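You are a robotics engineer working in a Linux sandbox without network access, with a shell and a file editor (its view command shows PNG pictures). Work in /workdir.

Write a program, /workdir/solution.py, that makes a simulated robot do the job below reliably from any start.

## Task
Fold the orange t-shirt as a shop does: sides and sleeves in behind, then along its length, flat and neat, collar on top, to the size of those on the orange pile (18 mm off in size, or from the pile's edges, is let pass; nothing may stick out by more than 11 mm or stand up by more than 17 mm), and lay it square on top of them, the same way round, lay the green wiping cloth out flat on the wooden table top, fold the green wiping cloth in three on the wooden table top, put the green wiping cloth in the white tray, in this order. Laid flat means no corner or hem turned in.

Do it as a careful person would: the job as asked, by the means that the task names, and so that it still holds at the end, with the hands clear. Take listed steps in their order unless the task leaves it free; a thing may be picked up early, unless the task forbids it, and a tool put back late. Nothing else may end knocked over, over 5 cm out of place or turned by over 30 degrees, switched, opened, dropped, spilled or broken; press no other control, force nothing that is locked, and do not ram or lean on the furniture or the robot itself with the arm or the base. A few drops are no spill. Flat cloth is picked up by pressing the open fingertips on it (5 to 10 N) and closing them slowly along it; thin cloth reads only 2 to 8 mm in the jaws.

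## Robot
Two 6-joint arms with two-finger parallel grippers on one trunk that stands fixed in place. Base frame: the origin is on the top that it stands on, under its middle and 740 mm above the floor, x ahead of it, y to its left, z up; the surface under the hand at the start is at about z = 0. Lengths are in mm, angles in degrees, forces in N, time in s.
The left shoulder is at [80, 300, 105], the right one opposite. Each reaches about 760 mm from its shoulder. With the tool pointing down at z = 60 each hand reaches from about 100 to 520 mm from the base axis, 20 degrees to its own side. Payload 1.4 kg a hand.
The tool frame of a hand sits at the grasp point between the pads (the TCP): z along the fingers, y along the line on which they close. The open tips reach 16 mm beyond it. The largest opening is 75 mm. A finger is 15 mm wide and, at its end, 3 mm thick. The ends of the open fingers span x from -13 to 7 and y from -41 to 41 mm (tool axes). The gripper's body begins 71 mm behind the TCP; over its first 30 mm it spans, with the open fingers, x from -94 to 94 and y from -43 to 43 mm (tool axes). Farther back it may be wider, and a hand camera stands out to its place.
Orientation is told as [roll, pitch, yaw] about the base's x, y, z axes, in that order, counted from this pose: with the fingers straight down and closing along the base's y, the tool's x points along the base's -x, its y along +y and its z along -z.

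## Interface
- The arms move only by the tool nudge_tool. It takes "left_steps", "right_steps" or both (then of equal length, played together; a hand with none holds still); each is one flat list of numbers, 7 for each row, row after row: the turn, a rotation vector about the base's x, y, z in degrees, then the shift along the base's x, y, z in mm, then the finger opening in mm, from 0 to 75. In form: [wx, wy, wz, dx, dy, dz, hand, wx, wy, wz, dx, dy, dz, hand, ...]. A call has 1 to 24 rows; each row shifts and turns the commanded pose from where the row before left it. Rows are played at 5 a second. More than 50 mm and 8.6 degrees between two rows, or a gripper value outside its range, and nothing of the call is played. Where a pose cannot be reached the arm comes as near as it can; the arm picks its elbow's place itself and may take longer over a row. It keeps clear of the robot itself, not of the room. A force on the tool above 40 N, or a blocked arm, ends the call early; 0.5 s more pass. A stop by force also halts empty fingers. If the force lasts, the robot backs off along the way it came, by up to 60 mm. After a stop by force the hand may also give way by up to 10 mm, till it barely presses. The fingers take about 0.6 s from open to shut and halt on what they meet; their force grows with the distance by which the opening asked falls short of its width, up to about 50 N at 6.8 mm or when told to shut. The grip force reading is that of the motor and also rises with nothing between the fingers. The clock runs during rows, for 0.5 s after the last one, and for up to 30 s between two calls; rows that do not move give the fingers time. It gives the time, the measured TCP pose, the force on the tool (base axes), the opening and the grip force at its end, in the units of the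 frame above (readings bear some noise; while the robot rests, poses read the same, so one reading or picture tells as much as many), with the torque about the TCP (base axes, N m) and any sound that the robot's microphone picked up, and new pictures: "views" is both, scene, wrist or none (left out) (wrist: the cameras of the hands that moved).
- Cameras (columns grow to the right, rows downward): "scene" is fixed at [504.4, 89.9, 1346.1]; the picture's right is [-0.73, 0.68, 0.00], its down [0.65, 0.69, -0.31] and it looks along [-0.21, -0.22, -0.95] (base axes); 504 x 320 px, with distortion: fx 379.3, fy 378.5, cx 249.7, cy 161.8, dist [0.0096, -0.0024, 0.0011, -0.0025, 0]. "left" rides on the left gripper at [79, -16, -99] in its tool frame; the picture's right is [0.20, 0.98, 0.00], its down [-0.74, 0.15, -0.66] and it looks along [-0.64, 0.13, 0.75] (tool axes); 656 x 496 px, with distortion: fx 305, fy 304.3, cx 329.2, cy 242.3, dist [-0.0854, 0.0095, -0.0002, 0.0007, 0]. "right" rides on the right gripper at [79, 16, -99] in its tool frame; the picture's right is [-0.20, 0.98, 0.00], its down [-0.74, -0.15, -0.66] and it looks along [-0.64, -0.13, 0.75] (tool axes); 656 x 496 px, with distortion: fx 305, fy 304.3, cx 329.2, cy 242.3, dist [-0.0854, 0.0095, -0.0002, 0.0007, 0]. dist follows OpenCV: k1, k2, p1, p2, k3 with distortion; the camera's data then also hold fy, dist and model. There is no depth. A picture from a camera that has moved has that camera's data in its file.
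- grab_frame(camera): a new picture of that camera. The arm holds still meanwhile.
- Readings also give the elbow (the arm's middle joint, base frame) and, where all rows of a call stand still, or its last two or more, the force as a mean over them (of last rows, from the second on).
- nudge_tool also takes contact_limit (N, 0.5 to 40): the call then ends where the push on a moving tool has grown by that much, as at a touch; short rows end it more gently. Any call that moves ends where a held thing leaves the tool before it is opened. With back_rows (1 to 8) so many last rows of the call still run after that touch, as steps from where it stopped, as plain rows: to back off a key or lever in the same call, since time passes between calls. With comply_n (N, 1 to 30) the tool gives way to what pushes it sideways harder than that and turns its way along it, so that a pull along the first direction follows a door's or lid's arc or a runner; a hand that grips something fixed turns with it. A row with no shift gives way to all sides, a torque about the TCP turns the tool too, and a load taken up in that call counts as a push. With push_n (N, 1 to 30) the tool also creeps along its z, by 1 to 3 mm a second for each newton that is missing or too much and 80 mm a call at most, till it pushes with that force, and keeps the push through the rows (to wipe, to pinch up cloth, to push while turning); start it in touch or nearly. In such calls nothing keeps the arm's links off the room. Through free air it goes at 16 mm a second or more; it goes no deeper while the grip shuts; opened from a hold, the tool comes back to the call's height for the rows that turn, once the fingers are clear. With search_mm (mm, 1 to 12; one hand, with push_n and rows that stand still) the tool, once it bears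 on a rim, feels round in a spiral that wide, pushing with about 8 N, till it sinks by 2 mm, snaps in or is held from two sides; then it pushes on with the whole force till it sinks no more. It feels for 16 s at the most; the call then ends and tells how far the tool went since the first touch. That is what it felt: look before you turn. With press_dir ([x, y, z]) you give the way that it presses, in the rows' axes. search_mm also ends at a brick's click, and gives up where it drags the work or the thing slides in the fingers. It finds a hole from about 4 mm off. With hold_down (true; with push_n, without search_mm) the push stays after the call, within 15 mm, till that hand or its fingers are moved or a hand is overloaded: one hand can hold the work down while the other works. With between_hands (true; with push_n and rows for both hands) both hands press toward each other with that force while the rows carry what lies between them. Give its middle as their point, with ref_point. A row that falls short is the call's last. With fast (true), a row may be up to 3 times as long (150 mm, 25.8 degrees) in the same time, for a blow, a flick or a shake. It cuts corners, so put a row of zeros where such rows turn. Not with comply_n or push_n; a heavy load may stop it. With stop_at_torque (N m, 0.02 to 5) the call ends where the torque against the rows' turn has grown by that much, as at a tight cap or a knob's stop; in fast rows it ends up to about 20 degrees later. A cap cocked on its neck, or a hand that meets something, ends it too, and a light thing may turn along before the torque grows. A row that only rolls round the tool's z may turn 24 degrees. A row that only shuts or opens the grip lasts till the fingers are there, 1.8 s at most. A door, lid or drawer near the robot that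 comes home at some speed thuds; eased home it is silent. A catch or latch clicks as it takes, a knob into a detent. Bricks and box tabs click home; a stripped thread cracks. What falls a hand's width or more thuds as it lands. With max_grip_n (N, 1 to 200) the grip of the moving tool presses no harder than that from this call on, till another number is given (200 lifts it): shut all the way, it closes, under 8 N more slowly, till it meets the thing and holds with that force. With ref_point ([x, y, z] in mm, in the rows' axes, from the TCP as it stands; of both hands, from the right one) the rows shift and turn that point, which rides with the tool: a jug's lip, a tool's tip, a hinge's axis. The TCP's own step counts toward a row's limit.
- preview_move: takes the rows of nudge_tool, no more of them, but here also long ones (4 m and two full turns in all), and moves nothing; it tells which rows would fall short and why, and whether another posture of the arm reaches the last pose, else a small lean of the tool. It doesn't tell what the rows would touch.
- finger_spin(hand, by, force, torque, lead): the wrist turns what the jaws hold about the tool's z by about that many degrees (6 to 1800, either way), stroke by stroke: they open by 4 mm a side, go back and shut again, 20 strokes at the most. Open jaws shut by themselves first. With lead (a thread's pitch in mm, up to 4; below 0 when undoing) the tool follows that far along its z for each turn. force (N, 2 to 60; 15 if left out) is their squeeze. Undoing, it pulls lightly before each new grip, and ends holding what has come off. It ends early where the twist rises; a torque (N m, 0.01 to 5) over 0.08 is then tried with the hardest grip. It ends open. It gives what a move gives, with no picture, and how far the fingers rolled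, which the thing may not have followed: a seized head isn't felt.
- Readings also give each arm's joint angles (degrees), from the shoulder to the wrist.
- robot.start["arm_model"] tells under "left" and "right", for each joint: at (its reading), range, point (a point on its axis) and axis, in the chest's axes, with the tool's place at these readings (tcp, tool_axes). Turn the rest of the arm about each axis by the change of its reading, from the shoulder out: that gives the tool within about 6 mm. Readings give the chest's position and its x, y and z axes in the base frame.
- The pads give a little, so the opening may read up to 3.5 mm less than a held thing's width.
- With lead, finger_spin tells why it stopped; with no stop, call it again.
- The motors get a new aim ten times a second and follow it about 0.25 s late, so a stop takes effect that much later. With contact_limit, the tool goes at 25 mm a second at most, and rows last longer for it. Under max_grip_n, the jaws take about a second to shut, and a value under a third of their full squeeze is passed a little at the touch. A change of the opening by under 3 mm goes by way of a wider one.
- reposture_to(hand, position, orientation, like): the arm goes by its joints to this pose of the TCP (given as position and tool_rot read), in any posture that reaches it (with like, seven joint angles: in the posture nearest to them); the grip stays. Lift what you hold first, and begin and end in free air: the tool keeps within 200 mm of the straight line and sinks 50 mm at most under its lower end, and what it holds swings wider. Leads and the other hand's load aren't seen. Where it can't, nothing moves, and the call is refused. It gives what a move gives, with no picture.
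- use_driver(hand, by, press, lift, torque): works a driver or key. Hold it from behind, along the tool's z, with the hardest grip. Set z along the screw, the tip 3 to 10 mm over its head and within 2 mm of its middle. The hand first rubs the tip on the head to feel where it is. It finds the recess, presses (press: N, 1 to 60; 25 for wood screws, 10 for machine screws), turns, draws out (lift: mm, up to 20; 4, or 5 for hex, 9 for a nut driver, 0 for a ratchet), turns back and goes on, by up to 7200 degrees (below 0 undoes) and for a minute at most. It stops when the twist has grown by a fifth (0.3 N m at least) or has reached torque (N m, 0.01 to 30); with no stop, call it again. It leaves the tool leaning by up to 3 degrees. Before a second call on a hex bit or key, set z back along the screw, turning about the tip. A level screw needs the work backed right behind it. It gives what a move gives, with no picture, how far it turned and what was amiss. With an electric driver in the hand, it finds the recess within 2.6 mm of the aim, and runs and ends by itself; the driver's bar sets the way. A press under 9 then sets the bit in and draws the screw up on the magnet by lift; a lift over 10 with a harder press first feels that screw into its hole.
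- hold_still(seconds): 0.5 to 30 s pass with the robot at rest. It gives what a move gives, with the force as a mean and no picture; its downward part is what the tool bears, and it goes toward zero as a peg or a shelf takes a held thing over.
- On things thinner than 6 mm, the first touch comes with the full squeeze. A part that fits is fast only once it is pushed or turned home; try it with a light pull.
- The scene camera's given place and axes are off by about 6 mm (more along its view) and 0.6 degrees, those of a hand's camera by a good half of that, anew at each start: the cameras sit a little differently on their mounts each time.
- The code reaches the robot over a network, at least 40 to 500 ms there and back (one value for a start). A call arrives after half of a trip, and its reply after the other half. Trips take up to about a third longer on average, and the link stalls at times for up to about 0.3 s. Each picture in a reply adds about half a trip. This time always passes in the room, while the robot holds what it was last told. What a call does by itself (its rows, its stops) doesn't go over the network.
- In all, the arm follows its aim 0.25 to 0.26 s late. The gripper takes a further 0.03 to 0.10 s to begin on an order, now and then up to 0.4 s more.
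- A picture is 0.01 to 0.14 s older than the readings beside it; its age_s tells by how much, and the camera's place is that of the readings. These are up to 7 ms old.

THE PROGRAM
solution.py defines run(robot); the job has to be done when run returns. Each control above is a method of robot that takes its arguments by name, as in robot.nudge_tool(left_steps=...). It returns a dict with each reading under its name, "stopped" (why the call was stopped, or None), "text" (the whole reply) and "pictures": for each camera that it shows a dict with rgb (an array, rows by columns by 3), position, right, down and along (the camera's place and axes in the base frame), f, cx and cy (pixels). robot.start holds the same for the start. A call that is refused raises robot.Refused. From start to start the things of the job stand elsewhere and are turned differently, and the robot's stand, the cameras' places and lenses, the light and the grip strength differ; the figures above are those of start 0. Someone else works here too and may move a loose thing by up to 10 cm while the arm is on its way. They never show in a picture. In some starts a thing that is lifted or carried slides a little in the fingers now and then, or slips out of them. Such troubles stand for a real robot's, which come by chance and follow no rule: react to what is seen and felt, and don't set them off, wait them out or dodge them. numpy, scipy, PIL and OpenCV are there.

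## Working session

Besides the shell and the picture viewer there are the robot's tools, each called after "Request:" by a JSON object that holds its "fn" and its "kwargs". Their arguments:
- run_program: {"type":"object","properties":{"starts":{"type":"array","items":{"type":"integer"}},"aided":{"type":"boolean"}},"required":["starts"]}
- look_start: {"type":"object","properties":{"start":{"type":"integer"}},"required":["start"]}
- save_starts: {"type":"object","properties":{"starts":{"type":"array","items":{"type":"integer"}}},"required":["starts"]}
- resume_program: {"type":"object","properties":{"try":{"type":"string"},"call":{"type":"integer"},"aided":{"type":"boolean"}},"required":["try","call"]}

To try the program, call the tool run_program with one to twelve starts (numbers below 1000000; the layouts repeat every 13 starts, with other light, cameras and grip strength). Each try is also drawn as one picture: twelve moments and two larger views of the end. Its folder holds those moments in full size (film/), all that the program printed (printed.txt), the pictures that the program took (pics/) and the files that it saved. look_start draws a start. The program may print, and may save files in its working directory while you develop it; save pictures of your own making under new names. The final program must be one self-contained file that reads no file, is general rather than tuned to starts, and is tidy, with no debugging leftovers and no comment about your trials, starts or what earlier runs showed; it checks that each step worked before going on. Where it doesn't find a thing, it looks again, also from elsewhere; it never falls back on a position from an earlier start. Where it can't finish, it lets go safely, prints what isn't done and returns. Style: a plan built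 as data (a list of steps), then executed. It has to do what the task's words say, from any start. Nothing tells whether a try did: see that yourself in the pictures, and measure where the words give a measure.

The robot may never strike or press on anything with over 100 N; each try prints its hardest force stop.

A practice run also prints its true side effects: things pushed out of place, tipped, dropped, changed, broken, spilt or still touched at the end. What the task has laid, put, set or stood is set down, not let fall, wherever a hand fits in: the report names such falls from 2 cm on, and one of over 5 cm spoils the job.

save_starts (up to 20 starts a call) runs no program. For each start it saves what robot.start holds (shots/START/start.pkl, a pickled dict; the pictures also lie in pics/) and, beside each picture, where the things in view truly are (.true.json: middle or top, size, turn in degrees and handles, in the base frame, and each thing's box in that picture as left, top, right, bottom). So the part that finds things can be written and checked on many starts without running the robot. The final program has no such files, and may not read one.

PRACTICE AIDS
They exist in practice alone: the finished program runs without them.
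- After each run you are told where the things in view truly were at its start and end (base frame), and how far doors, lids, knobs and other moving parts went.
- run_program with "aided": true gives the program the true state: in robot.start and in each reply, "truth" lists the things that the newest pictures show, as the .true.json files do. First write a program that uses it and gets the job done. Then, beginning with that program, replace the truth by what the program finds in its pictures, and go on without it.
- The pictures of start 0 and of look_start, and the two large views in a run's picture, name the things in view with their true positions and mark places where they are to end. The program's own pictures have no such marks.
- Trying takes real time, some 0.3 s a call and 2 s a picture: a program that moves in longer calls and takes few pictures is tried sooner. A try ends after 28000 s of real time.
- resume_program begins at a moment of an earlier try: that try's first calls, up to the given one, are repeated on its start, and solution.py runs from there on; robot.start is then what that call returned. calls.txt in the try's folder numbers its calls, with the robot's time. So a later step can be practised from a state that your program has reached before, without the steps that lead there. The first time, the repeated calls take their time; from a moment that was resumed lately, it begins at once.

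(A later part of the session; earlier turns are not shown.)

```bash
cd /workdir; cat src/f_shirt.py; cat src/h_plan.py
```

```text
# --------------------------------------------------------------- the shirt

PILE_OUTLINE = ((122, 88), (100, 96), (50, 103), (-10, 107), (-75, 108), (-102, 98), (-120, 84))
PILE_TOP, PACKET_THICKNESS = 41.0, 24.0
STRIP_Z, PACKET_Z = 7.0, 10.0
HALF_WIDTH = 97.0
CUFF = Touch(outside=12, thickness=3, scoop=10)
SHOULDER = Touch(outside=10, thickness=6, scoop=15, force=5)
PACKET = Touch(outside=12, thickness=14, scoop=28, lead=2, least=4.2)


class Job:
    """What is known so far about the things on the table."""

    def __init__(self):
        self.pile = Block("orange", PILE_OUTLINE, 6.0, 33.0)
        self.shirt_at = self.axis = self.green_at = self.mat = self.tray = None
        self.stacked, self.smoothings, self.lays = False, 0, []


def find_shirt(rig, job, level):
    """The shirt's patch on the table map; the pile is found along with it."""
    pile = job.pile

    def shirt_in(picture):
        eye = picture.position
        above = eye[:2] + (TABLE.points().reshape(-1, 2) - eye[:2]) * (eye[2] - pile.level) / (eye[2] - level)
        clear = pile.pose is None or pile.distance(above, eye, pile.pose).reshape(TABLE.shape) > 5
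        found = picture.patches("orange", level, 100000 if job.shirt_at is None else 30000, clear)
        near = [patch for patch in found if job.shirt_at is None or np.linalg.norm(patch.centre - job.shirt_at) < 200]
        return near[0] if near else None

    def pile_in(picture):
        inside = picture.mapped(picture.score["orange"] > 0, pile.level) & (shirt.field > 12)
        before = pile.pose
        if pile.search(inside, picture.mapped(picture.wood, pile.level) & ~inside, np.arange(-42, 43, 3)) < 0.25:
            pile.pose = before
            return None
        align(pile, [Sighting(picture, "orange")])
        return pile

    shirt = seek(rig, shirt_in, "the shirt")
    job.shirt_at = shirt.centre
    rig.obstacles[seek(rig, pile_in, "the pile")] = PILE_TOP
    return shirt


def find_axis(rig, job, sign):
    """The shirt, and its axis: from its symmetry while it is spread, later from its folded left edge if that has moved."""
    shirt = find_shirt(rig, job, CLOTH_Z)
    axis, misfit = shirt_frame(shirt) if sign > 0 else (job.axis, 0)
    if sign < 0:
        top = axis.local(shirt.outline)[:, 0].min()
        offset, slope = fit_line([(u, side_of(shirt, axis, top + u, 1) - HALF_WIDTH - 4) for u in np.linspace(70, 440, 12)])
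        if max(abs(top), abs(offset), abs(offset + 480 * slope)) > 22:
            axis = Frame(axis.place(top, offset), axis.heading + math.degrees(slope))
    if job.axis is None or misfit < 3.5 and (sign < 0 or cuff_of(shirt, axis, sign)):
        job.axis = axis
    return shirt, job.axis


def side_is_in(rig, job, sign):
    shirt, axis = find_axis(rig, job, sign)
    log("side", sign, axis.origin, round(axis.heading, 1), profile(shirt, axis))  #dev
    return (axis.local(shirt.outline)[:, 1] * sign).max() < HALF_WIDTH + 26


def fold_edge(rig, line, sign):
    """Offset and slope of a side fold's edge from its line, outward; None if the arm hides too much of it."""
    picture = rig.look("scene")
    local = line.local(picture.on_level(picture.edge_pixels("orange")[0], STRIP_Z)) * [1, sign]
    local = local[(local[:, 0] > 60) & (local[:, 0] < 470) & (np.abs(local[:, 1] - 8) < 38)]
    if len(local) < 18 or np.ptp(local[:, 0]) < 160:
        return None
    offset, slope = fit_line(local)
    return offset + 2, slope


def fold_side(rig, job, sign, drop):
    """Takes a sleeve by its cuff, or else what sticks out most, and lays it over in a low arc, which draws the side along."""
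    (shirt, axis), side, short = find_axis(rig, job, sign), "right", 18.0
    cuff, normal = cuff_of(shirt, axis, sign), axis.heading + 90 * sign
    edge = np.mean(cuff, axis=0) if cuff else shirt.outermost(normal)
    if cuff:
        normal = heading_of(cuff[1] - cuff[0]) + 90 * sign
    grip = Grip(edge, normal, 28, wrap(normal + 90, 180), CUFF)
    pinch(rig, shirt, {side: grip})

    line = Frame(axis.place(0, sign * HALF_WIDTH), axis.heading)
    u, v = line.local(grip.jaws)
    start, z = grip.pose.tip[:2], grip.pose.tip[2]
    end, inward = rig.offsets.to_arm(side, line.place(u, -sign * max(sign * v - short, 20))), -sign * line.axes[1]
    heading = wrap(2 * line.heading - grip.heading)

    def pose(xy, height, share=1.0):
        tool = tool_axes(grip.heading + wrap(heading - grip.heading) * share, 0, sign * 25 * min(1, 1.5 * share))
        return rig.tilted(side, xy, z + height, tool, 0)

    carry(rig, {side: [pose(start + (end - start) * ease(t), 10 + (drop - 3) * t + 0.38 * abs(v) * math.sin(math.pi * t), ease(t))
                       for t in np.linspace(0.1, 1, 10)]})
    for gain in (0.8, 1.0):
        edge = fold_edge(rig, line, sign)
        log("fold edge", edge)  #dev
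        if edge is None:
            end = end + inward * short * (gain < 1)
            break
        offset, slope = edge
        end = end + inward * np.clip(2 * gain * (offset + slope * u), -4, 45) - line.axes[0] * np.clip(1.6 * slope * abs(v), -20, 20)
        carry(rig, {side: [pose(end, drop + 7 * (gain < 1))]}, speed=80)
    rig.move({side: [pose(end, drop)]}, speed=80)
    let_go(rig, {side: heading - 90 * sign}, 20, 55)


def find_strip(rig, job):
    """The shirt with both sides in, its length and its width. The job's axis then runs from its collar to its hem."""
    strip = find_shirt(rig, job, STRIP_Z)
    frame, length, width = box_frame(strip, job.axis.heading)
    check(length > 420 and width < 2 * HALF_WIDTH + 45, "the shirt does not lie in a strip")
    job.axis = Frame(frame.place(-length / 2, 0), frame.heading)
    return strip, length, width


def strip_reach(rig, axis, length, width):
    """How near a strip's shoulder lies to the right arm, and how far its hem from the left one."""
    return (np.linalg.norm(axis.place(42, -width / 2 + 10) - rig.arms["right"].base[:2]),
            np.linalg.norm(axis.place(length - 45, width / 2 - 10) - rig.arms["left"].base[:2]))


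def strip_in_reach(rig, job):
    strip, length, width = find_strip(rig, job)
    near, far = strip_reach(rig, job.axis, length, width)
    log("strip", job.axis.origin, round(job.axis.heading, 1), round(length), round(width), "near", round(near), "far", round(far), profile(strip, job.axis))  #dev
    return near > 187 and far < 690


def swing_strip(rig, job):
    """Slides the hem end of the strip to the left, as far as the pile lets it, till both hands reach both of its ends."""
    _, length, width = find_strip(rig, job)
    pivot, pile = job.axis.place(0.15 * length, 0), job.pile
    for heading in np.arange(0, 24.0):
        goal = Frame(pivot - 0.15 * length * along(heading), heading)
        while strip_reach(rig, goal, length, width)[0] < 208:
            goal = Frame(goal.place(3, 0), heading)
        edge = np.array([goal.place(u, width / 2) for u in np.linspace(0, length, 12)])
        if pile.distance(edge, at_height(pile.pose, 1000), pile.pose).min() < 45 or strip_reach(rig, goal, length, width)[1] < 645:
            break
    start, end = (frame.place(0.75 * length, width / 2 - 25) for frame in (job.axis, goal))
    heading, way = rig.arms["right"].outward((start + end) / 2), end - start + 11 * unit(end - start)
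    slide(rig, "right", [(start + way * t, heading + (goal.heading - job.axis.heading) * t) for t in np.linspace(0, 1, 6)], 120)
    job.shirt_at = goal.place(length / 2, 0)


def hem_ahead(rig, side, frame, u, v):
    """How far beyond u a hand's camera sees the hem, by that hand's own readings; 0 if it does not see it."""
    sighting = sight(rig, side, "orange")
    local = (frame.local(sighting.cast(STRIP_Z)[0] - sighting.shift) - [u, v]) * [1, HANDED[side]]
    near = local[(local[:, 0] > -38) & (local[:, 0] < 110) & (local[:, 1] > -80) & (local[:, 1] < 8), 0]
    return float(np.median(near)) if len(near) >= 25 else 0.0


def fold_length(rig, job, spin=75.0, bite=20, beyond=2.0, back=30, wider=4.0, release=(30, 30)):
    """Both hands take the shoulders and lay them on the hem."""
    strip, length, _ = find_strip(rig, job)
    frame = job.axis
    grips = {side: CornerGrip(strip, frame, 0, side, back, bite, SHOULDER._replace(lead=2.0 * (side == "left"))) for side in SIDES}
    for grip in grips.values():
        grip.view, grip.within = np.zeros(2), 260.0
    pinch(rig, strip, grips)
    local = {side: frame.local(grip.jaws) for side, grip in grips.items()}
    middle = (side_of(strip, frame, length - 40, 1) - side_of(strip, frame, length - 40, -1)) / 2
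    log("jaws", local, middle)  #dev
    hems = {side: rig.offsets.to_arm(side, frame.place(length, middle / 2 + local[side][1] + sign * wider)) for side, sign in HANDED.items()}

    def pose(side, t, lower=0.0):
        start, end = grips[side].pose.tip, hems[side] + (beyond - local[side][0]) * frame.axes[0]
        xy = start[:2] + (end - start[:2]) * ease(t)
        z = rig.contact(side, xy) + 10 + (15 if side == "right" else 7) * t + 80 * max(math.sin(math.pi * t), 0) ** 0.7 - lower
        lean = 30 * min(1, 4 * t) * (1 if side == "right" else min(1, 2.5 * (1 - t) * (not lower)))
        tool = held_tool(side, frame.heading, HANDED[side] * spin * min(1, 2 * t), lean)
        return rig.tilted(side, xy, z, tool, 0)

    carry(rig, {side: [pose(side, t) for t in np.linspace(0, 0.74, 11)[1:]] + [pose(side, 0.83, 22)] * 2 for side in SIDES}, speed=190)
    for limit in (24, 18):
        gaps = {side: hem_ahead(rig, side, frame, *frame.local(hems[side])) for side in SIDES}
        log("hem", gaps)  #dev
        for side, gap in gaps.items():
            hems[side] += np.clip(0.9 * gap, -limit, limit) * frame.axes[0]
        if max(map(abs, gaps.values())) < limit:
            break
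        carry(rig, {side: [pose(side, 0.83, 22)] * 2 for side in SIDES}, speed=120)
    carry(rig, {side: [pose(side, 0.95, 4), pose(side, 1)] for side in SIDES}, speed=120)
    settle(rig, {side: pose(side, 1) for side in SIDES}, frame.heading)
    let_go(rig, {"left": frame.heading, "right": frame.heading - 45}, *release)
    [wrist(rig, s, "landed") for s in SIDES]  #dev
    job.shirt_at = frame.place(0.75 * length, 0)


def find_packet(rig, job):
    """The shirt folded in half, its middle with the heading from fold to collar, its length and its width."""
    packet = find_shirt(rig, job, PACKET_Z).hull()
    frame, length, width = box_frame(packet, job.axis.heading)
    log("packet", frame.origin, round(frame.heading, 1), round(length), round(width), round(packet.area / length / width, 2))  #dev
    check(abs(length - job.pile.length) < 45 and abs(width - job.pile.width) < 40, "the shirt is not folded to the pile's size")
    return packet, frame, length, width


def is_halved(rig, job):
    return bool(find_packet(rig, job))


def is_turned(rig, job):
    return abs(wrap(find_packet(rig, job)[1].heading - 190)) < 28


def turn_round(rig, job, inside=28, final=384.0):
    """Presses on the packet's fold and tows it through a half circle, so that its collar end comes to face the robot."""
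    (_, frame, length, _), radius = find_packet(rig, job), 170.0
    first = 180 + wrap(frame.heading - 90) + 90
    axle, goal = frame.place(inside + radius - length / 2, 0), np.array([378.0, min(-205.0, job.pile.pose[1] - 340)])
    course = heading_of(goal - axle) % 360
    if first > 240 or np.linalg.norm(goal - axle) < 60:
        course = first
    stations = [(axle, a) for a in np.linspace(first, course, 3)]
    stations += [(axle + (goal - axle) * t, course) for t in np.linspace(0.2, 1, 5)]
    stations += [(goal, a) for a in np.linspace(course, final, 14)[1:]]
    try:
        slide(rig, "right", [(centre + radius * along(a), a - 268) for centre, a in stations], 200)
    finally:
        hand = rig.read("right")
        job.axis = Frame(hand.tip[:2], heading_of(hand.tool[:, 1]) - 10)
        job.shirt_at = job.axis.place(90, 0)


def flatten_pile(rig, job, berth, force):
    """The left hand pats down the corners of the shirt on the pile, or the nearest spots that it reaches."""
    def spot(u, v):
        while np.linalg.norm(berth.pose(rig, "left", u, v, 8, tool_axes(0)).tip[:2] - rig.arms["left"].base[:2]) > 618 and u > 0:
            u -= 4
        return berth.pose(rig, "left", u, v, 8, tool_axes(0)).shifted(0, 20)

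    rig.obstacles[job.pile] = PILE_TOP + 20
    for corners in ([(105, 77), (105, -71)], [(-71, -75), (-71, 83)]):
        if pat(rig, "left", [spot(u, v) for u, v in corners], force):
            rig.move({"left": [rig.aim["left"].shifted(60 * UP)]})
        snap(rig, "patted")  #dev
    rig.obstacles[job.pile] = PILE_TOP + 40


def stack(rig, job, skews=(20, -45), back=40, depth=28, drag=26, drop=14, tension=6, release=(30, 25), pats=8, touch=PACKET):
    """Both hands lift the packet by its shoulders and hem, and draw it out on the pile."""
    packet, frame, length, width = find_packet(rig, job)
    frame = Frame(frame.origin, frame.heading + 180)
    berth = Berth(job.pile, PILE_TOP, PILE_TOP + PACKET_THICKNESS / 2, (-13, -4))
    berth.survey(rig, -81, {"left": 100, "right": -75})
    grips = {side: CornerGrip(packet, frame, -length / 2, side, back, depth / math.cos(math.radians(skew)), touch, skew)
             for side, skew in zip(SIDES, skews)}
    pinch(rig, packet, grips, False)
    tools = {side: turn(UP, -frame.heading) @ grip.pose.tool for side, grip in grips.items()}
    hand_over(rig, grips, frame, length, berth, drag, drop, tools, tension)
    let_go(rig, {side: grip.normal - frame.heading + job.pile.frame.heading for side, grip in grips.items()}, *release)
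    job.stacked, rig.obstacles[job.pile] = True, PILE_TOP + 40
    rig.park({"right": -40})
    snap(rig, "stacked")  #dev
    flatten_pile(rig, job, berth, pats)
    inspect_pile(rig, job)  #dev


def is_stacked(rig, job):
    """Whether the shirt was laid on the pile, and nothing orange lies beside that."""
    if not job.stacked:
        return False
    pile = Block("orange", PILE_OUTLINE, 6.0, PILE_TOP + 0.7 * PACKET_THICKNESS)

    def spread(picture):
        found = [patch for patch in picture.patches("orange", pile.level, 3000) if np.linalg.norm(patch.centre - job.pile.pose[:2]) < 600]
        return max((pile.distance(patch.outline, picture.position, job.pile.pose).max() for patch in found), default=None)

    beyond = seek(rig, spread, "the pile")
    log("beyond the pile", round(beyond))  #dev
    return beyond < 40


# ---------------------------------------------------------------- the plan

class Step(NamedTuple):
    """What is to be reached, how, how to see that it is, and, if the next step can undo it, how to see that it still is."""

    aim: str
    act: Callable
    done: Callable
    tries: int = 3
    kept: Callable = None


PLAN = [
    Step("fold the shirt's left side in", partial(fold_side, sign=1, drop=15), partial(side_is_in, sign=1)),
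    Step("fold the shirt's right side in", partial(fold_side, sign=-1, drop=22), partial(side_is_in, sign=-1)),
    Step("bring the shirt within reach of both hands", swing_strip, strip_in_reach, 4, strip_in_reach),
    Step("fold the shirt along its length", fold_length, is_halved),
    Step("turn the shirt the same way round as the pile", turn_round, is_turned),
    Step("lay the shirt on the pile", stack, is_stacked),
    Step("lay the green cloth out flat", lay_flat, lies_flat, 20, lies_spread),
    Step("fold the green cloth's near third in", partial(fold_over, way=1, share=1 / 3), partial(lies_folded, share=2 / 3), 5, partial(lies_folded, share=2 / 3)),
    Step("bring the green cloth's far end within reach", draw_near, partial(folded_in_reach, share=2 / 3), 6, partial(folded_in_reach, share=2 / 3)),
    Step("fold the green cloth's far third in", partial(fold_over, way=-1, share=1 / 2), partial(lies_folded, share=1 / 3), 5, partial(lies_folded, share=1 / 3)),
    Step("bring the green cloth within reach of both hands", draw_near, partial(folded_in_reach, share=1 / 3), 6, partial(folded_in_reach, share=1 / 3)),
    Step("put the green cloth in the tray", into_tray, is_in_tray, 5),
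]


def holds(test, rig, job):
    try:
        return test(rig, job)
    except Setback as trouble:
        log("not done:", trouble)  #dev
        return False


def attempt(step, rig, job):
    log("STEP", step.aim, "call", rig.robot.n, "t", rig.reply["clock"])  #dev
    try:
        step.act(rig, job)
    except (Setback, rig.robot.Refused) as trouble:
        print(f"Setback in the step '{step.aim}': {trouble}")
        log("SETBACK", trouble)  #dev
        put_down(rig)


def execute(plan, rig, job):
    """Works through the steps and gives those that are not done.

    It goes back to a step that has come undone, and to the first one that can be done anew when a later one has used up its tries.
    """
    index, tries = 0, [0] * len(plan)
    while index < len(plan):
        if holds(plan[index].done, rig, job):
            index += 1
        elif index and plan[index - 1].kept and not holds(plan[index - 1].kept, rig, job):
            index -= 1
        else:
            if tries[index] == plan[index].tries:
                while index and plan[index - 1].kept:
                    tries[index], index = 0, index - 1
            if tries[index] == plan[index].tries:
                break
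            tries[index] += 1
            attempt(plan[index], rig, job)
    return plan[index:]


def run(robot):
    rig = Rig(robot)
    left_over = execute(PLAN, rig, Job())
    put_down(rig)
    rig.park()
    print("Not done: " + "; ".join(step.aim for step in left_over) if left_over else "All steps are done.")
```

```bash
cd /workdir; cat src/c_rig.py; cat src/dev.py; cat src/e18.py; cat src/var.py 2>/dev/null; cat /tmp/ed.py
```

```text
# ------------------------------------------------------------------ motion

HULL = np.array([(x, y, z) for x in (-94, -44, 6) for y in (-48, 0, 48) for z in (-71, -101)]
                + [(x, y, z) for x in (60, 96) for y in (-36, 0, 36) for z in (-82, -120)], float)
WALL_Y = 425.0


class Pose:
    def __init__(self, tip, tool, opening=None):
        self.tip, self.tool, self.opening = np.array(tip, float), np.array(tool, float), opening

    @property
    def tcp(self):
        return self.tip - self.tool @ TIP

    @property
    def hull(self):
        """Points on the gripper's body and camera."""
        return self.tcp + HULL @ self.tool.T

    def shifted(self, by, opening=None):
        return Pose(self.tip + by, self.tool, self.opening if opening is None else opening)

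    def toward(self, other, share):
        spin = Rotation.from_rotvec(turn_between(self.tool, other.tool) * share, degrees=True).as_matrix()
        return Pose(self.tip + (other.tip - self.tip) * share, spin @ self.tool,
                    self.opening + (other.opening - self.opening) * share)


class Offsets:
    """How far the scene camera's map lies from each hand's readings, learnt from the hand cameras.

    A Gaussian process: both hands share the scene camera's error, and each adds its own.
    """

    MIDDLE = np.array([400.0, -200.0])

    def __init__(self):
        self.samples = []

    def add(self, side, xy, shift):
        self.samples.append((side, np.array(xy), np.array(shift)))

    def covariance(self, side_a, a, side_b, b):
        linear = 0.018 ** 2 * ((a - self.MIDDLE) @ (b - self.MIDDLE))
        own = 5 ** 2 + linear + 3 ** 2 * math.exp(-np.sum((a - b) ** 2) / (2 * 150 ** 2))
        return 12 ** 2 + linear + (side_a == side_b) * own

    def at(self, side, xy):
        """The shift from reading to map there, and how unsure it is."""
        if not self.samples:
            return np.zeros(2), 18.0
        xy = np.array(xy[:2], float)
        known = np.array([[self.covariance(*a[:2], *b[:2]) for b in self.samples] for a in self.samples])
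        link = np.array([self.covariance(side, xy, *a[:2]) for a in self.samples])
        weights = np.linalg.solve(known + 9 * np.eye(len(link)), link)
        doubt = max(self.covariance(side, xy, side, xy) - weights @ link, 0)
        return weights @ np.array([a[2] for a in self.samples]), math.sqrt(doubt + 25)

    def to_arm(self, side, xy):
        return np.array(xy[:2]) - self.at(side, xy)[0]


PARKED = {"left": 0.0, "right": -85.0}
PARKED_AHEAD = {"left": 0.0, "right": 35.0}
PARKED_RIGHT = {"left": -70.0, "right": -85.0}
LOOKOUTS = (("left", (400, 200)), ("right", (420, -230)), ("right", (230, -540)))


class Rig:
    """Both arms: keeps the commanded poses and turns paths into rows."""

    def __init__(self, robot):
        self.robot, self.reply = robot, dict(robot.start)
        self.arms = {side: Arm(side, robot.start) for side in SIDES}
        self.aim = {side: self.read(side) for side in SIDES}
        self.adrift = set()
        self.offsets = Offsets()
        self.obstacles = {}
        self.scene = None
        self.mounts, self.touches = {side: [] for side in SIDES}, {side: [] for side in SIDES}
        self.sag = {"left": (2.0, 10.0), "right": (2.0, 2.0)}
        for side in SIDES:
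            self.calibrate(side, Picture(robot.start["pictures"][side]))

    def read(self, side):
        tool = Rotation.from_euler("xyz", self.reply[side + "_tool_rot"], degrees=True).as_matrix() @ FINGERS_DOWN
        tip = np.array(self.reply[side + "_position"]) + tool @ TIP
        return Pose(tip, tool, float(np.clip(self.reply[side + "_grip_width"], 0, 75)))

    def feasible(self, side, pose):
        """The nearest pose that the arm reaches; by the wall, the wrist leans away from it."""
        for lean in range(0, 41, 4):
            near = Pose(*self.arms[side].nearest(pose.tip, turn([1, 0, 0], lean) @ pose.tool), pose.opening)
            if near.tip[1] < 250 or max(self.skeleton(side, near)[:, 1].max() + 30, near.hull[:, 1].max()) < WALL_Y:
                break
        return near

    def rows_along(self, paths, speed, grip_speed):
        """One pose a row for each hand; the hands pass their waypoints together."""
        def between(starts, goals, shift, spin, opening):
            count = max(max(np.linalg.norm(goal.tcp - starts[side].tcp) / shift, abs(goal.opening - starts[side].opening) / opening,
                            np.linalg.norm(turn_between(starts[side].tool, goal.tool)) / spin, 1) for side, goal in goals.items())
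            count = math.ceil(count - 1e-6)
            return [{side: starts[side].toward(goal, (n + 1) / count) for side, goal in goals.items()} for n in range(count)]

        last = {side: self.aim[side] for side in paths}
        rows = [last]
        for k in range(max(map(len, paths.values()))):
            goals = {side: path[min(k, len(path) - 1)] for side, path in paths.items()}
            goals = {side: Pose(goal.tip, goal.tool, last[side].opening if goal.opening is None else goal.opening)
                     for side, goal in goals.items()}
            for row in between(last, goals, min(speed / 5, 120), np.clip(speed / 25, 8, 20), grip_speed / 5):
                reached = {side: self.feasible(side, pose) for side, pose in row.items()}
                rows += between(rows[-1], reached, 145, 25, 80)
            last = goals
        return {side: [row[side] for row in rows[1:]] for side in paths}

    def move(self, paths, speed=200.0, grip_speed=150.0, **options):
        """Plays the waypoints of one hand or both. Tells why it stopped early, else None."""
        rows, self.scene = self.rows_along(paths, speed, grip_speed), None
        count = len(next(iter(rows.values())))
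        for first in range(0, count, 24):
            steps = {}
            for side in rows:
                poses = [self.aim[side]] + rows[side][first:first + 24]
                steps[side + "_steps"] = [[*turn_between(a.tool, b.tool), *(b.tcp - a.tcp), min(max(b.opening, 0), 75)]
                                          for a, b in zip(poses, poses[1:])]
                self.aim[side] = poses[-1]
            table = np.vstack(list(steps.values()))
            extra = dict(options)
            if np.linalg.norm(table[:, :3], axis=1).max() > 8.5 or np.linalg.norm(table[:, 3:6], axis=1).max() > 49.5:
                extra["fast"] = True
            self.reply = self.robot.nudge_tool(**{k: [float(v) for row in t for v in row] for k, t in steps.items()}, **extra)
            short = [line for line in self.reply["text"].splitlines() if "out of reach" in line]
            if self.reply["stopped"] or short:
                for side in rows:
                    here = self.read(side)
                    self.aim[side] = Pose(here.tip, here.tool, self.aim[side].opening)
                self.adrift |= set(rows)
                return self.reply["stopped"] or short[0]
        return None

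    def pose(self, side, xy, z, heading=None, opening=None, lean=0.0, roll=0.0):
        """A pose with the fingers as steep as the arm allows, but leaning by at least `lean`."""
        arm, tip = self.arms[side], at_height(xy, z)
        heading = arm.outward(tip) if heading is None else heading
        return Pose(tip, tool_axes(heading, arm.easy_lean(tip, heading, roll, lean), roll), opening)

    def headroom(self, side, pose):
        """How far the gripper's body and camera are above the table and the obstacles, which are blocks with their heights."""
        hull = pose.hull
        xy, floor = hull[:, :2] + self.offsets.at(side, pose.tip)[0], np.zeros(len(hull))
        for block, top in self.obstacles.items():
            gap = (np.abs(block.frame.local(xy)) - [block.length / 2, block.width / 2]).max(axis=1)
            floor = np.maximum(floor, top - 2.5 * np.maximum(gap - 6, 0))
        return (hull[:, 2] - floor).min()

    def tilted(self, side, xy, z, tool, opening=None):
        """A pose with the given axes, tilted as far as its reach demands and raised as far as obstacles do."""
        tip = at_height(xy, z)
        for share in (0.7, 1.0):
            pose = Pose(tip, self.arms[side].eased(tip, tool), opening)
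            tip = tip + share * max(18 - self.headroom(side, pose), 0) * UP
        return Pose(tip, pose.tool, opening)

    def stretch(self, side, xy):
        return (np.linalg.norm(np.asarray(xy)[:2] - self.arms[side].base[:2]) / 600) ** 2

    def contact(self, side, xy):
        """What the tip's height reads when it touches the table; the arm sags as it stretches."""
        return self.sag[side][0] + self.sag[side][1] * self.stretch(side, xy)

    def touched(self, side):
        """Learns an arm's sag from the height that it reads while it presses on the table."""
        tip, rows = self.read(side).tip, self.touches[side]
        if not rows:
            rows += [(1.3, 0, 1.3 * self.sag[side][0]), (0, 0.35, 0.35 * self.sag[side][1])]
        expected = self.contact(side, tip)
        rows.append((1, self.stretch(side, tip), np.clip(tip[2], expected - 12, expected + 10)))
        self.sag[side] = np.linalg.lstsq(np.array(rows)[:, :2], np.array(rows)[:, 2], rcond=None)[0]

    def droop(self, pose):
        """How a leaning hand hangs in the play of its joints, unseen by the readings: a turn in the tool's axes."""
        pull = np.cross(pose.tool[:, 2], -UP)
        return pose.tool.T @ unit(pull) * 3.5 * math.tanh(np.linalg.norm(pull) / 0.25)

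    def pressing(self, side, pose, newtons, sideways=(0, 0)):
        return Pose(*self.arms[side].pushing(pose.tip, pose.tool, at_height(sideways, -newtons)), pose.opening)

    def by_joints(self, side, start, goal, count):
        """Waypoints from one pose to another, straight in the joints, which keeps them within reach."""
        arm = self.arms[side]
        q0, q1 = arm.solve(start.tip, start.tool)[0], arm.solve(goal.tip, goal.tool)[0]
        return [Pose(*arm.frames(q0 + (q1 - q0) * (k + 1) / count)[2:], goal.opening) for k in range(count)]

    def travel(self, goals, descent=0.0):
        """Free moves from poses above the work to others; they end with a slow `descent`."""
        count, highs = 1, {side: self.feasible(side, goal.shifted(descent * UP)) if descent else goal for side, goal in goals.items()}
        for side, high in highs.items():
            arm, start = self.arms[side], self.aim[side]
            swing = np.abs(arm.solve(high.tip, high.tool)[0] - arm.solve(start.tip, start.tool)[0]).max()
            count = max(count, math.ceil(np.linalg.norm(high.tip - start.tip) / 80), math.ceil(swing / 16))
        paths = {side: self.by_joints(side, self.aim[side], high, count) for side, high in highs.items()}
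        if descent:
            paths = {side: path + self.by_joints(side, path[-1], goals[side], 2) for side, path in paths.items()}
        return self.move(paths, speed=600, grip_speed=400)

    def park(self, headings=PARKED):
        """Draws the arms back from the table's middle, out of the scene camera's way."""
        goals = {side: self.pose(side, self.arms[side].base[:2] + 200 * along(heading), 200) for side, heading in headings.items()}
        goals = {side: goal for side, goal in goals.items() if np.linalg.norm(goal.tip - self.aim[side].tip) > 1}
        if goals:
            self.travel(goals)
        for side in self.adrift & set(goals):
            goal = goals[side]
            joints = np.insert(self.arms[side].solve(goal.tip, goal.tool)[0], 2, 0.0)
            angles = Rotation.from_matrix(goal.tool @ FINGERS_DOWN).as_euler("xyz", degrees=True)
            self.reply = self.robot.reposture_to(hand=side, position=goal.tcp.tolist(), orientation=angles.tolist(),
                                                 like=joints.tolist())
            self.aim[side] = Pose(goal.tip, goal.tool, self.aim[side].opening)
            self.adrift.discard(side)

    def skeleton(self, side, pose):
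        """Points along an arm's middle line, and across its gripper's body and camera."""
        arm = self.arms[side]
        joints, axes, _, _ = arm.frames(arm.solve(pose.tip, pose.tool)[0])
        motor = joints[4] - 45 * axes[4] * arm.mirror[1, 1]
        chain = [*joints[1:5], motor, joints[4], pose.tip - 70 * pose.tool[:, 2]]
        chain += [pose.tcp + pose.tool @ corner for corner in ((55, 0, -100), (-22, 0, -95))]
        return np.vstack([np.linspace(a, b, 6) for a, b in zip(chain, chain[1:])])

    def can_take(self, poses):
        """Whether both hands reach these poses, with room between the arms."""
        reached = all(np.linalg.norm(self.feasible(side, pose).tip - pose.tip) < 2 for side, pose in poses.items())
        return reached and spatial.distance.cdist(*(self.skeleton(side, pose) for side, pose in poses.items())).min() > 135

    def calibrate(self, side, picture):
        """Corrects a hand camera's place by what its pictures so far show of the open fingers."""
        hand, errors = self.read(side), self.mounts[side]
        error = picture.mount_error(hand) if hand.opening > 20 and len(errors) < 9 else None
        if error is not None:
            errors.append(error)
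        if errors:
            picture.position = picture.position + hand.tool @ np.median(errors, axis=0)

    def look(self, name):
        """A camera's picture; that of the scene is kept till an arm moves."""
        if name == "scene" and self.scene:
            return self.scene
        picture = Picture(self.robot.grab_frame(camera=name)["pictures"][name])
        if name in SIDES:
            self.calibrate(name, picture)
            picture.hide_gripper(self.read(name))
        else:
            self.scene = picture
            for side in SIDES:
                picture.hide_arm(self.skeleton(side, self.read(side)))
            report(self, picture)  #dev
        return picture

    def views(self, parking):
        """Pictures of the table: from the scene camera with the arms here and there, then from the hands held high."""
        for headings in [parking] + [other for other in (PARKED, PARKED_AHEAD, PARKED_RIGHT) if other is not parking]:
            self.park(headings)
            yield self.look("scene")
        for side, xy in LOOKOUTS:
            self.park()
            self.travel({side: self.pose(side, xy, 300, lean=30)})
            yield self.look(side)


# ---- development helpers
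import pickle, time, os
from PIL import Image
class Spy:
    def __init__(self, robot):
        self._r=robot; self.start=robot.start; self.Refused=robot.Refused; self.log=[]; self.rig=None; self.t0=time.time(); self.n=0
    def __getattr__(self,name):
        f=getattr(self._r,name)
        def g(**kw):
            if PHASE[0]=='green' and time.time()-self.t0>BUDGET[0]: raise TimeUp()
            t=time.time(); r=f(**kw); self.n+=1
            e={k:v for k,v in r.items() if k not in ('pictures',)}
            e['name']=name; e['kw']=kw; e['wall']=time.time()-t; e['n']=self.n
            e['pictures']={c:{k:v for k,v in p.items() if k!='rgb'} for c,p in r.get('pictures',{}).items()}
            if self.rig: e['aim']={s:(p.tip.copy(),p.tool.copy(),p.opening) for s,p in self.rig.aim.items()}
            self.log.append(e); pickle.dump(self.log,open('log.pkl','wb'))
            return r
        return g
LOG=open('log.txt','a')
def log(*a): print(*a,file=LOG,flush=True)
def begin(robot):
    np.set_printoptions(precision=1,suppress=True,linewidth=200)
    spy=Spy(robot); rig=Rig(spy); spy.rig=rig
    if robot.start['clock']>0:
        for s in SIDES:
            if robot.start[s+'_gripper_force']>10: rig.aim[s].opening=0.0
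    return rig
def show(rig,tag,sides=SIDES):
    out=f"{rig.robot.n:3d} {tag:8s} t={rig.reply['clock']:.1f}"
    for s in sides:
        m=rig.read(s); a=rig.aim[s]
        out+=f" |{s[0]} {m.tip} err{m.tip-a.tip} rot{turn_between(a.tool,m.tool)} F{np.array(rig.reply[s+'_force'])} w{rig.reply[s+'_grip_width']}"
    log(out,rig.reply['stopped'] or '',*[l for l in rig.reply['text'].splitlines() if 'out of reach' in l])
def truth(rig,name='orange t-shirt'):
    for t in rig.reply.get('truth',[]):
        if t['name']==name: return t
TOP=Grid((-50,760),(450,-760)[::-1],1.5)
def snap(rig,tag,cam='scene',z=2):
    return rig.look(cam)
def save_top(rig,c,tag,z=2):
    Image.fromarray(TOP.draw(c,c.rgb,z,cv2.INTER_CUBIC)).save(f'top_{rig.robot.n:03d}_{tag}.png')

def which(robot):
    import glob
    p=robot.start['pictures']['scene']['position']
    return int(min(CAMS,key=lambda k:np.linalg.norm(np.array(CAMS[k])-p)))
CAMS={0: [504.4, 89.9, 1346.1], 1: [657.8, 113.0, 1298.2], 2: [538.9, 39.7, 1346.7], 3: [221.1, 33.4, 1367.3], 4: [371.0, 203.2, 1333.9], 5: [231.8, 300.6, 1301.3], 6: [-83.5, 68.6, 1317.0], 7: [182.2, 162.7, 1345.7], 8: [295.8, 113.9, 1351.2], 9: [238.7, -38.4, 1376.9], 10: [242.8, -23.6, 1384.8], 11: [586.4, 89.8, 1326.5], 12: [473.3, -31.8, 1370.1], 13: [461.3, 89.8, 1353.7], 14: [414.0, 115.2, 1352.2], 15: [185.5, 184.8, 1338.6], 16: [258.2, -22.1, 1375.0], 17: [376.7, 205.4, 1329.9], 18: [323.6, 127.8, 1357.2], 19: [261.7, 149.4, 1353.6], 20: [201.1, 102.3, 1362.0], 21: [164.5, 70.5, 1359.2], 22: [216.5, 106.3, 1353.1], 23: [347.6, 185.0, 1341.0], 24: [416.5, 158.6, 1342.9], 25: [482.9, 178.9, 1326.6], 26: [125.7, 239.5, 1317.8], 27: [359.0, 260.8, 1313.8], 28: [257.8, 142.1, 1353.8], 29: [18.8, 227.9, 1297.1], 30: [507.2, 139.2, 1332.9], 31: [293.5, 139.6,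 1355.1], 32: [393.2, 206.7, 1331.2], 33: [217.7, 83.1, 1367.0], 34: [246.1, 135.0, 1347.4], 35: [255.8, 132.2, 1347.1], 36: [252.5, 170.5, 1347.2], 37: [257.2, -9.7, 1384.2], 38: [331.2, 185.3, 1342.0], 39: [373.1, 159.1, 1347.9]}

def wrist(rig,side,tag):
    c=rig.look(side); Image.fromarray(c.rgb).save(f'w_{rig.robot.n:03d}_{tag}.png'); return c
def report(rig,c):
    save_top(rig,c,'s',3)
    for name in (['orange t-shirt'] if PHASE[0]=='shirt' else ['green wiping cloth']):
        T=truth(rig,name)
        if T: log('TRUTH',rig.robot.n,rig.reply['clock'],{k:v for k,v in T.items() if k in('centre','top_z','own_corners','neck','lies_open')})
PHASE=['shirt']; SEE=False; BUDGET=[1e9]
class TimeUp(Exception): pass
def inspect_pile(rig,job):
    F=job.pile.frame; [wrist(rig,s,'freed') for s in SIDES]
    rig.park({'right':-40})
    rig.travel({'left':rig.pose('left',F.place(-60,0),230,None,75,lean=30)}); c=wrist(rig,'left','piletop')
    rig.travel({'left':rig.pose('left',F.place(-170,60),100,None,75,lean=30)})
    rig.travel({'left':Pose(at_height(F.place(-130,30),120),tool_axes(-10,55),75)}); wrist(rig,'left','pilenear')
    rig.travel({'right':rig.pose('right',F.place(-40,-200),120,60,75)})
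    rig.travel({'right':rig.tilted('right',F.place(-20,-170),30,tool_axes(70,30),75)}); wrist(rig,'right','pileside')
    rig.travel({'right':rig.pose('right',F.place(-60,-250),120,40,75)})
def inspect_tray(rig,job):
    rig.park({'right':-40}); rig.travel({'left':rig.pose('left',job.tray.frame.place(30,0),170,-10,75,lean=20)}); wrist(rig,'left','tray')
def profile(P,F,us=(40,100,170,250,330,410,465)):
    return [[int(round(side_of(P,F,u,sg))) for u in us] for sg in (1,-1)]
def clearance(p): return (p.tcp+HULL@p.tool.T)[:,2].min()
def dump(rig):
    s='right'; A=rig.pose(s,(420,-250),3,0,60)
    rig.travel({s:A.shifted(30*UP)}); rig.move({s:[rig.pressing(s,A,6),rig.pressing(s,A.shifted(.1*UP,0),6)]},grip_speed=80)
    rig.travel({s:rig.pose(s,(560,-250),380,None,0)}); rig.travel({s:rig.pose(s,(800,-290),230,None,0)}); rig.move({s:[rig.aim[s].shifted(UP,60)]},grip_speed=200)
    rig.travel({s:rig.pose(s,(500,-300),200,None,60)})
def untray(rig,job):
    s='left'; A=rig.pose(s,rig.offsets.to_arm(s,job.tray.frame.place(20,-40)),8,0,60)
    rig.travel({s:A.shifted(60*UP)}); rig.move({s:[rig.pressing(s,A,6),rig.pressing(s,A.shifted(.1*UP,0),6)]},grip_speed=80)
    rig.travel({s:rig.pose(s,A.tip[:2]+[40,0],330,None,0)}); rig.travel({s:rig.pose(s,(330,-200),300,None,0)}); rig.move({s:[rig.pose(s,(330,-200),40,None,0)]})
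    let_go(rig,{s:90}); job.tray=None; job.green_at=job.mat.origin
def vary(plan,name,**kw):
    return [s._replace(act=partial(s.act,**kw)) if getattr(s.act,'func',s.act).__name__==name else s for s in plan]
def seeing(act):
    def f(*a,**k):
        global SEE
        SEE=True
        try: return act(*a,**k)
        finally: SEE=False
    f.__name__=getattr(act,'func',act).__name__; return f
def greens(rig,job,plan,variants=({},)):
    PHASE[0]='green'; base=dict(G)
    try:
        for k in range(20):
            G.update(base); G.update(variants[k%len(variants)]); log('ROUND',k,variants[k%len(variants)])
            left=execute(plan,rig,job); log('LEFT',[s.aim for s in left],'wall',round(time.time()-rig.robot.t0)); put_down(rig)
            if os.path.exists('/tmp/mock/log.txt') and os.getcwd()=='/tmp/mock': break
            job.lays=[]; job.smoothings=0
    except TimeUp: log('TIMEUP')



def run(robot):
    rig=begin(robot); job=Job(); BUDGET[0]=2850
    left=execute(PLAN[:6],rig,job); log('LEFT',[s.aim for s in left],'wall',round(time.time()-rig.robot.t0)); put_down(rig)
    if left and not job.stacked: return
    PHASE[0]='green'; log('ROUND',0)
    try:
        left=execute(PLAN[6:],rig,job); log('LEFT',[s.aim for s in left],'wall',round(time.time()-rig.robot.t0)); put_down(rig); rig.park()
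    except TimeUp: log('TIMEUP')
STEPS=3; VARIANT=dict(fold_drop=8, fold_open=10, fold_slide=55, allow=8, splay=10, fold_margin=36)
def sub(path, old, new, count=1):
    s=open(path).read(); assert old in s, (path, old[:60]); open(path,'w').write(s.replace(old,new,count))
def cut(path, a, b, new):
    s=open(path).read(); i=s.index(a); j=s.index(b,i) if b else len(s); open(path,'w').write(s[:i]+new+s[j:])
c,e,f,g,h,d=('/workdir/src/'+n+'.py' for n in 'c_rig e_hand f_shirt g_green h_plan dev'.split()); m='/workdir/tools/mock.py'
```

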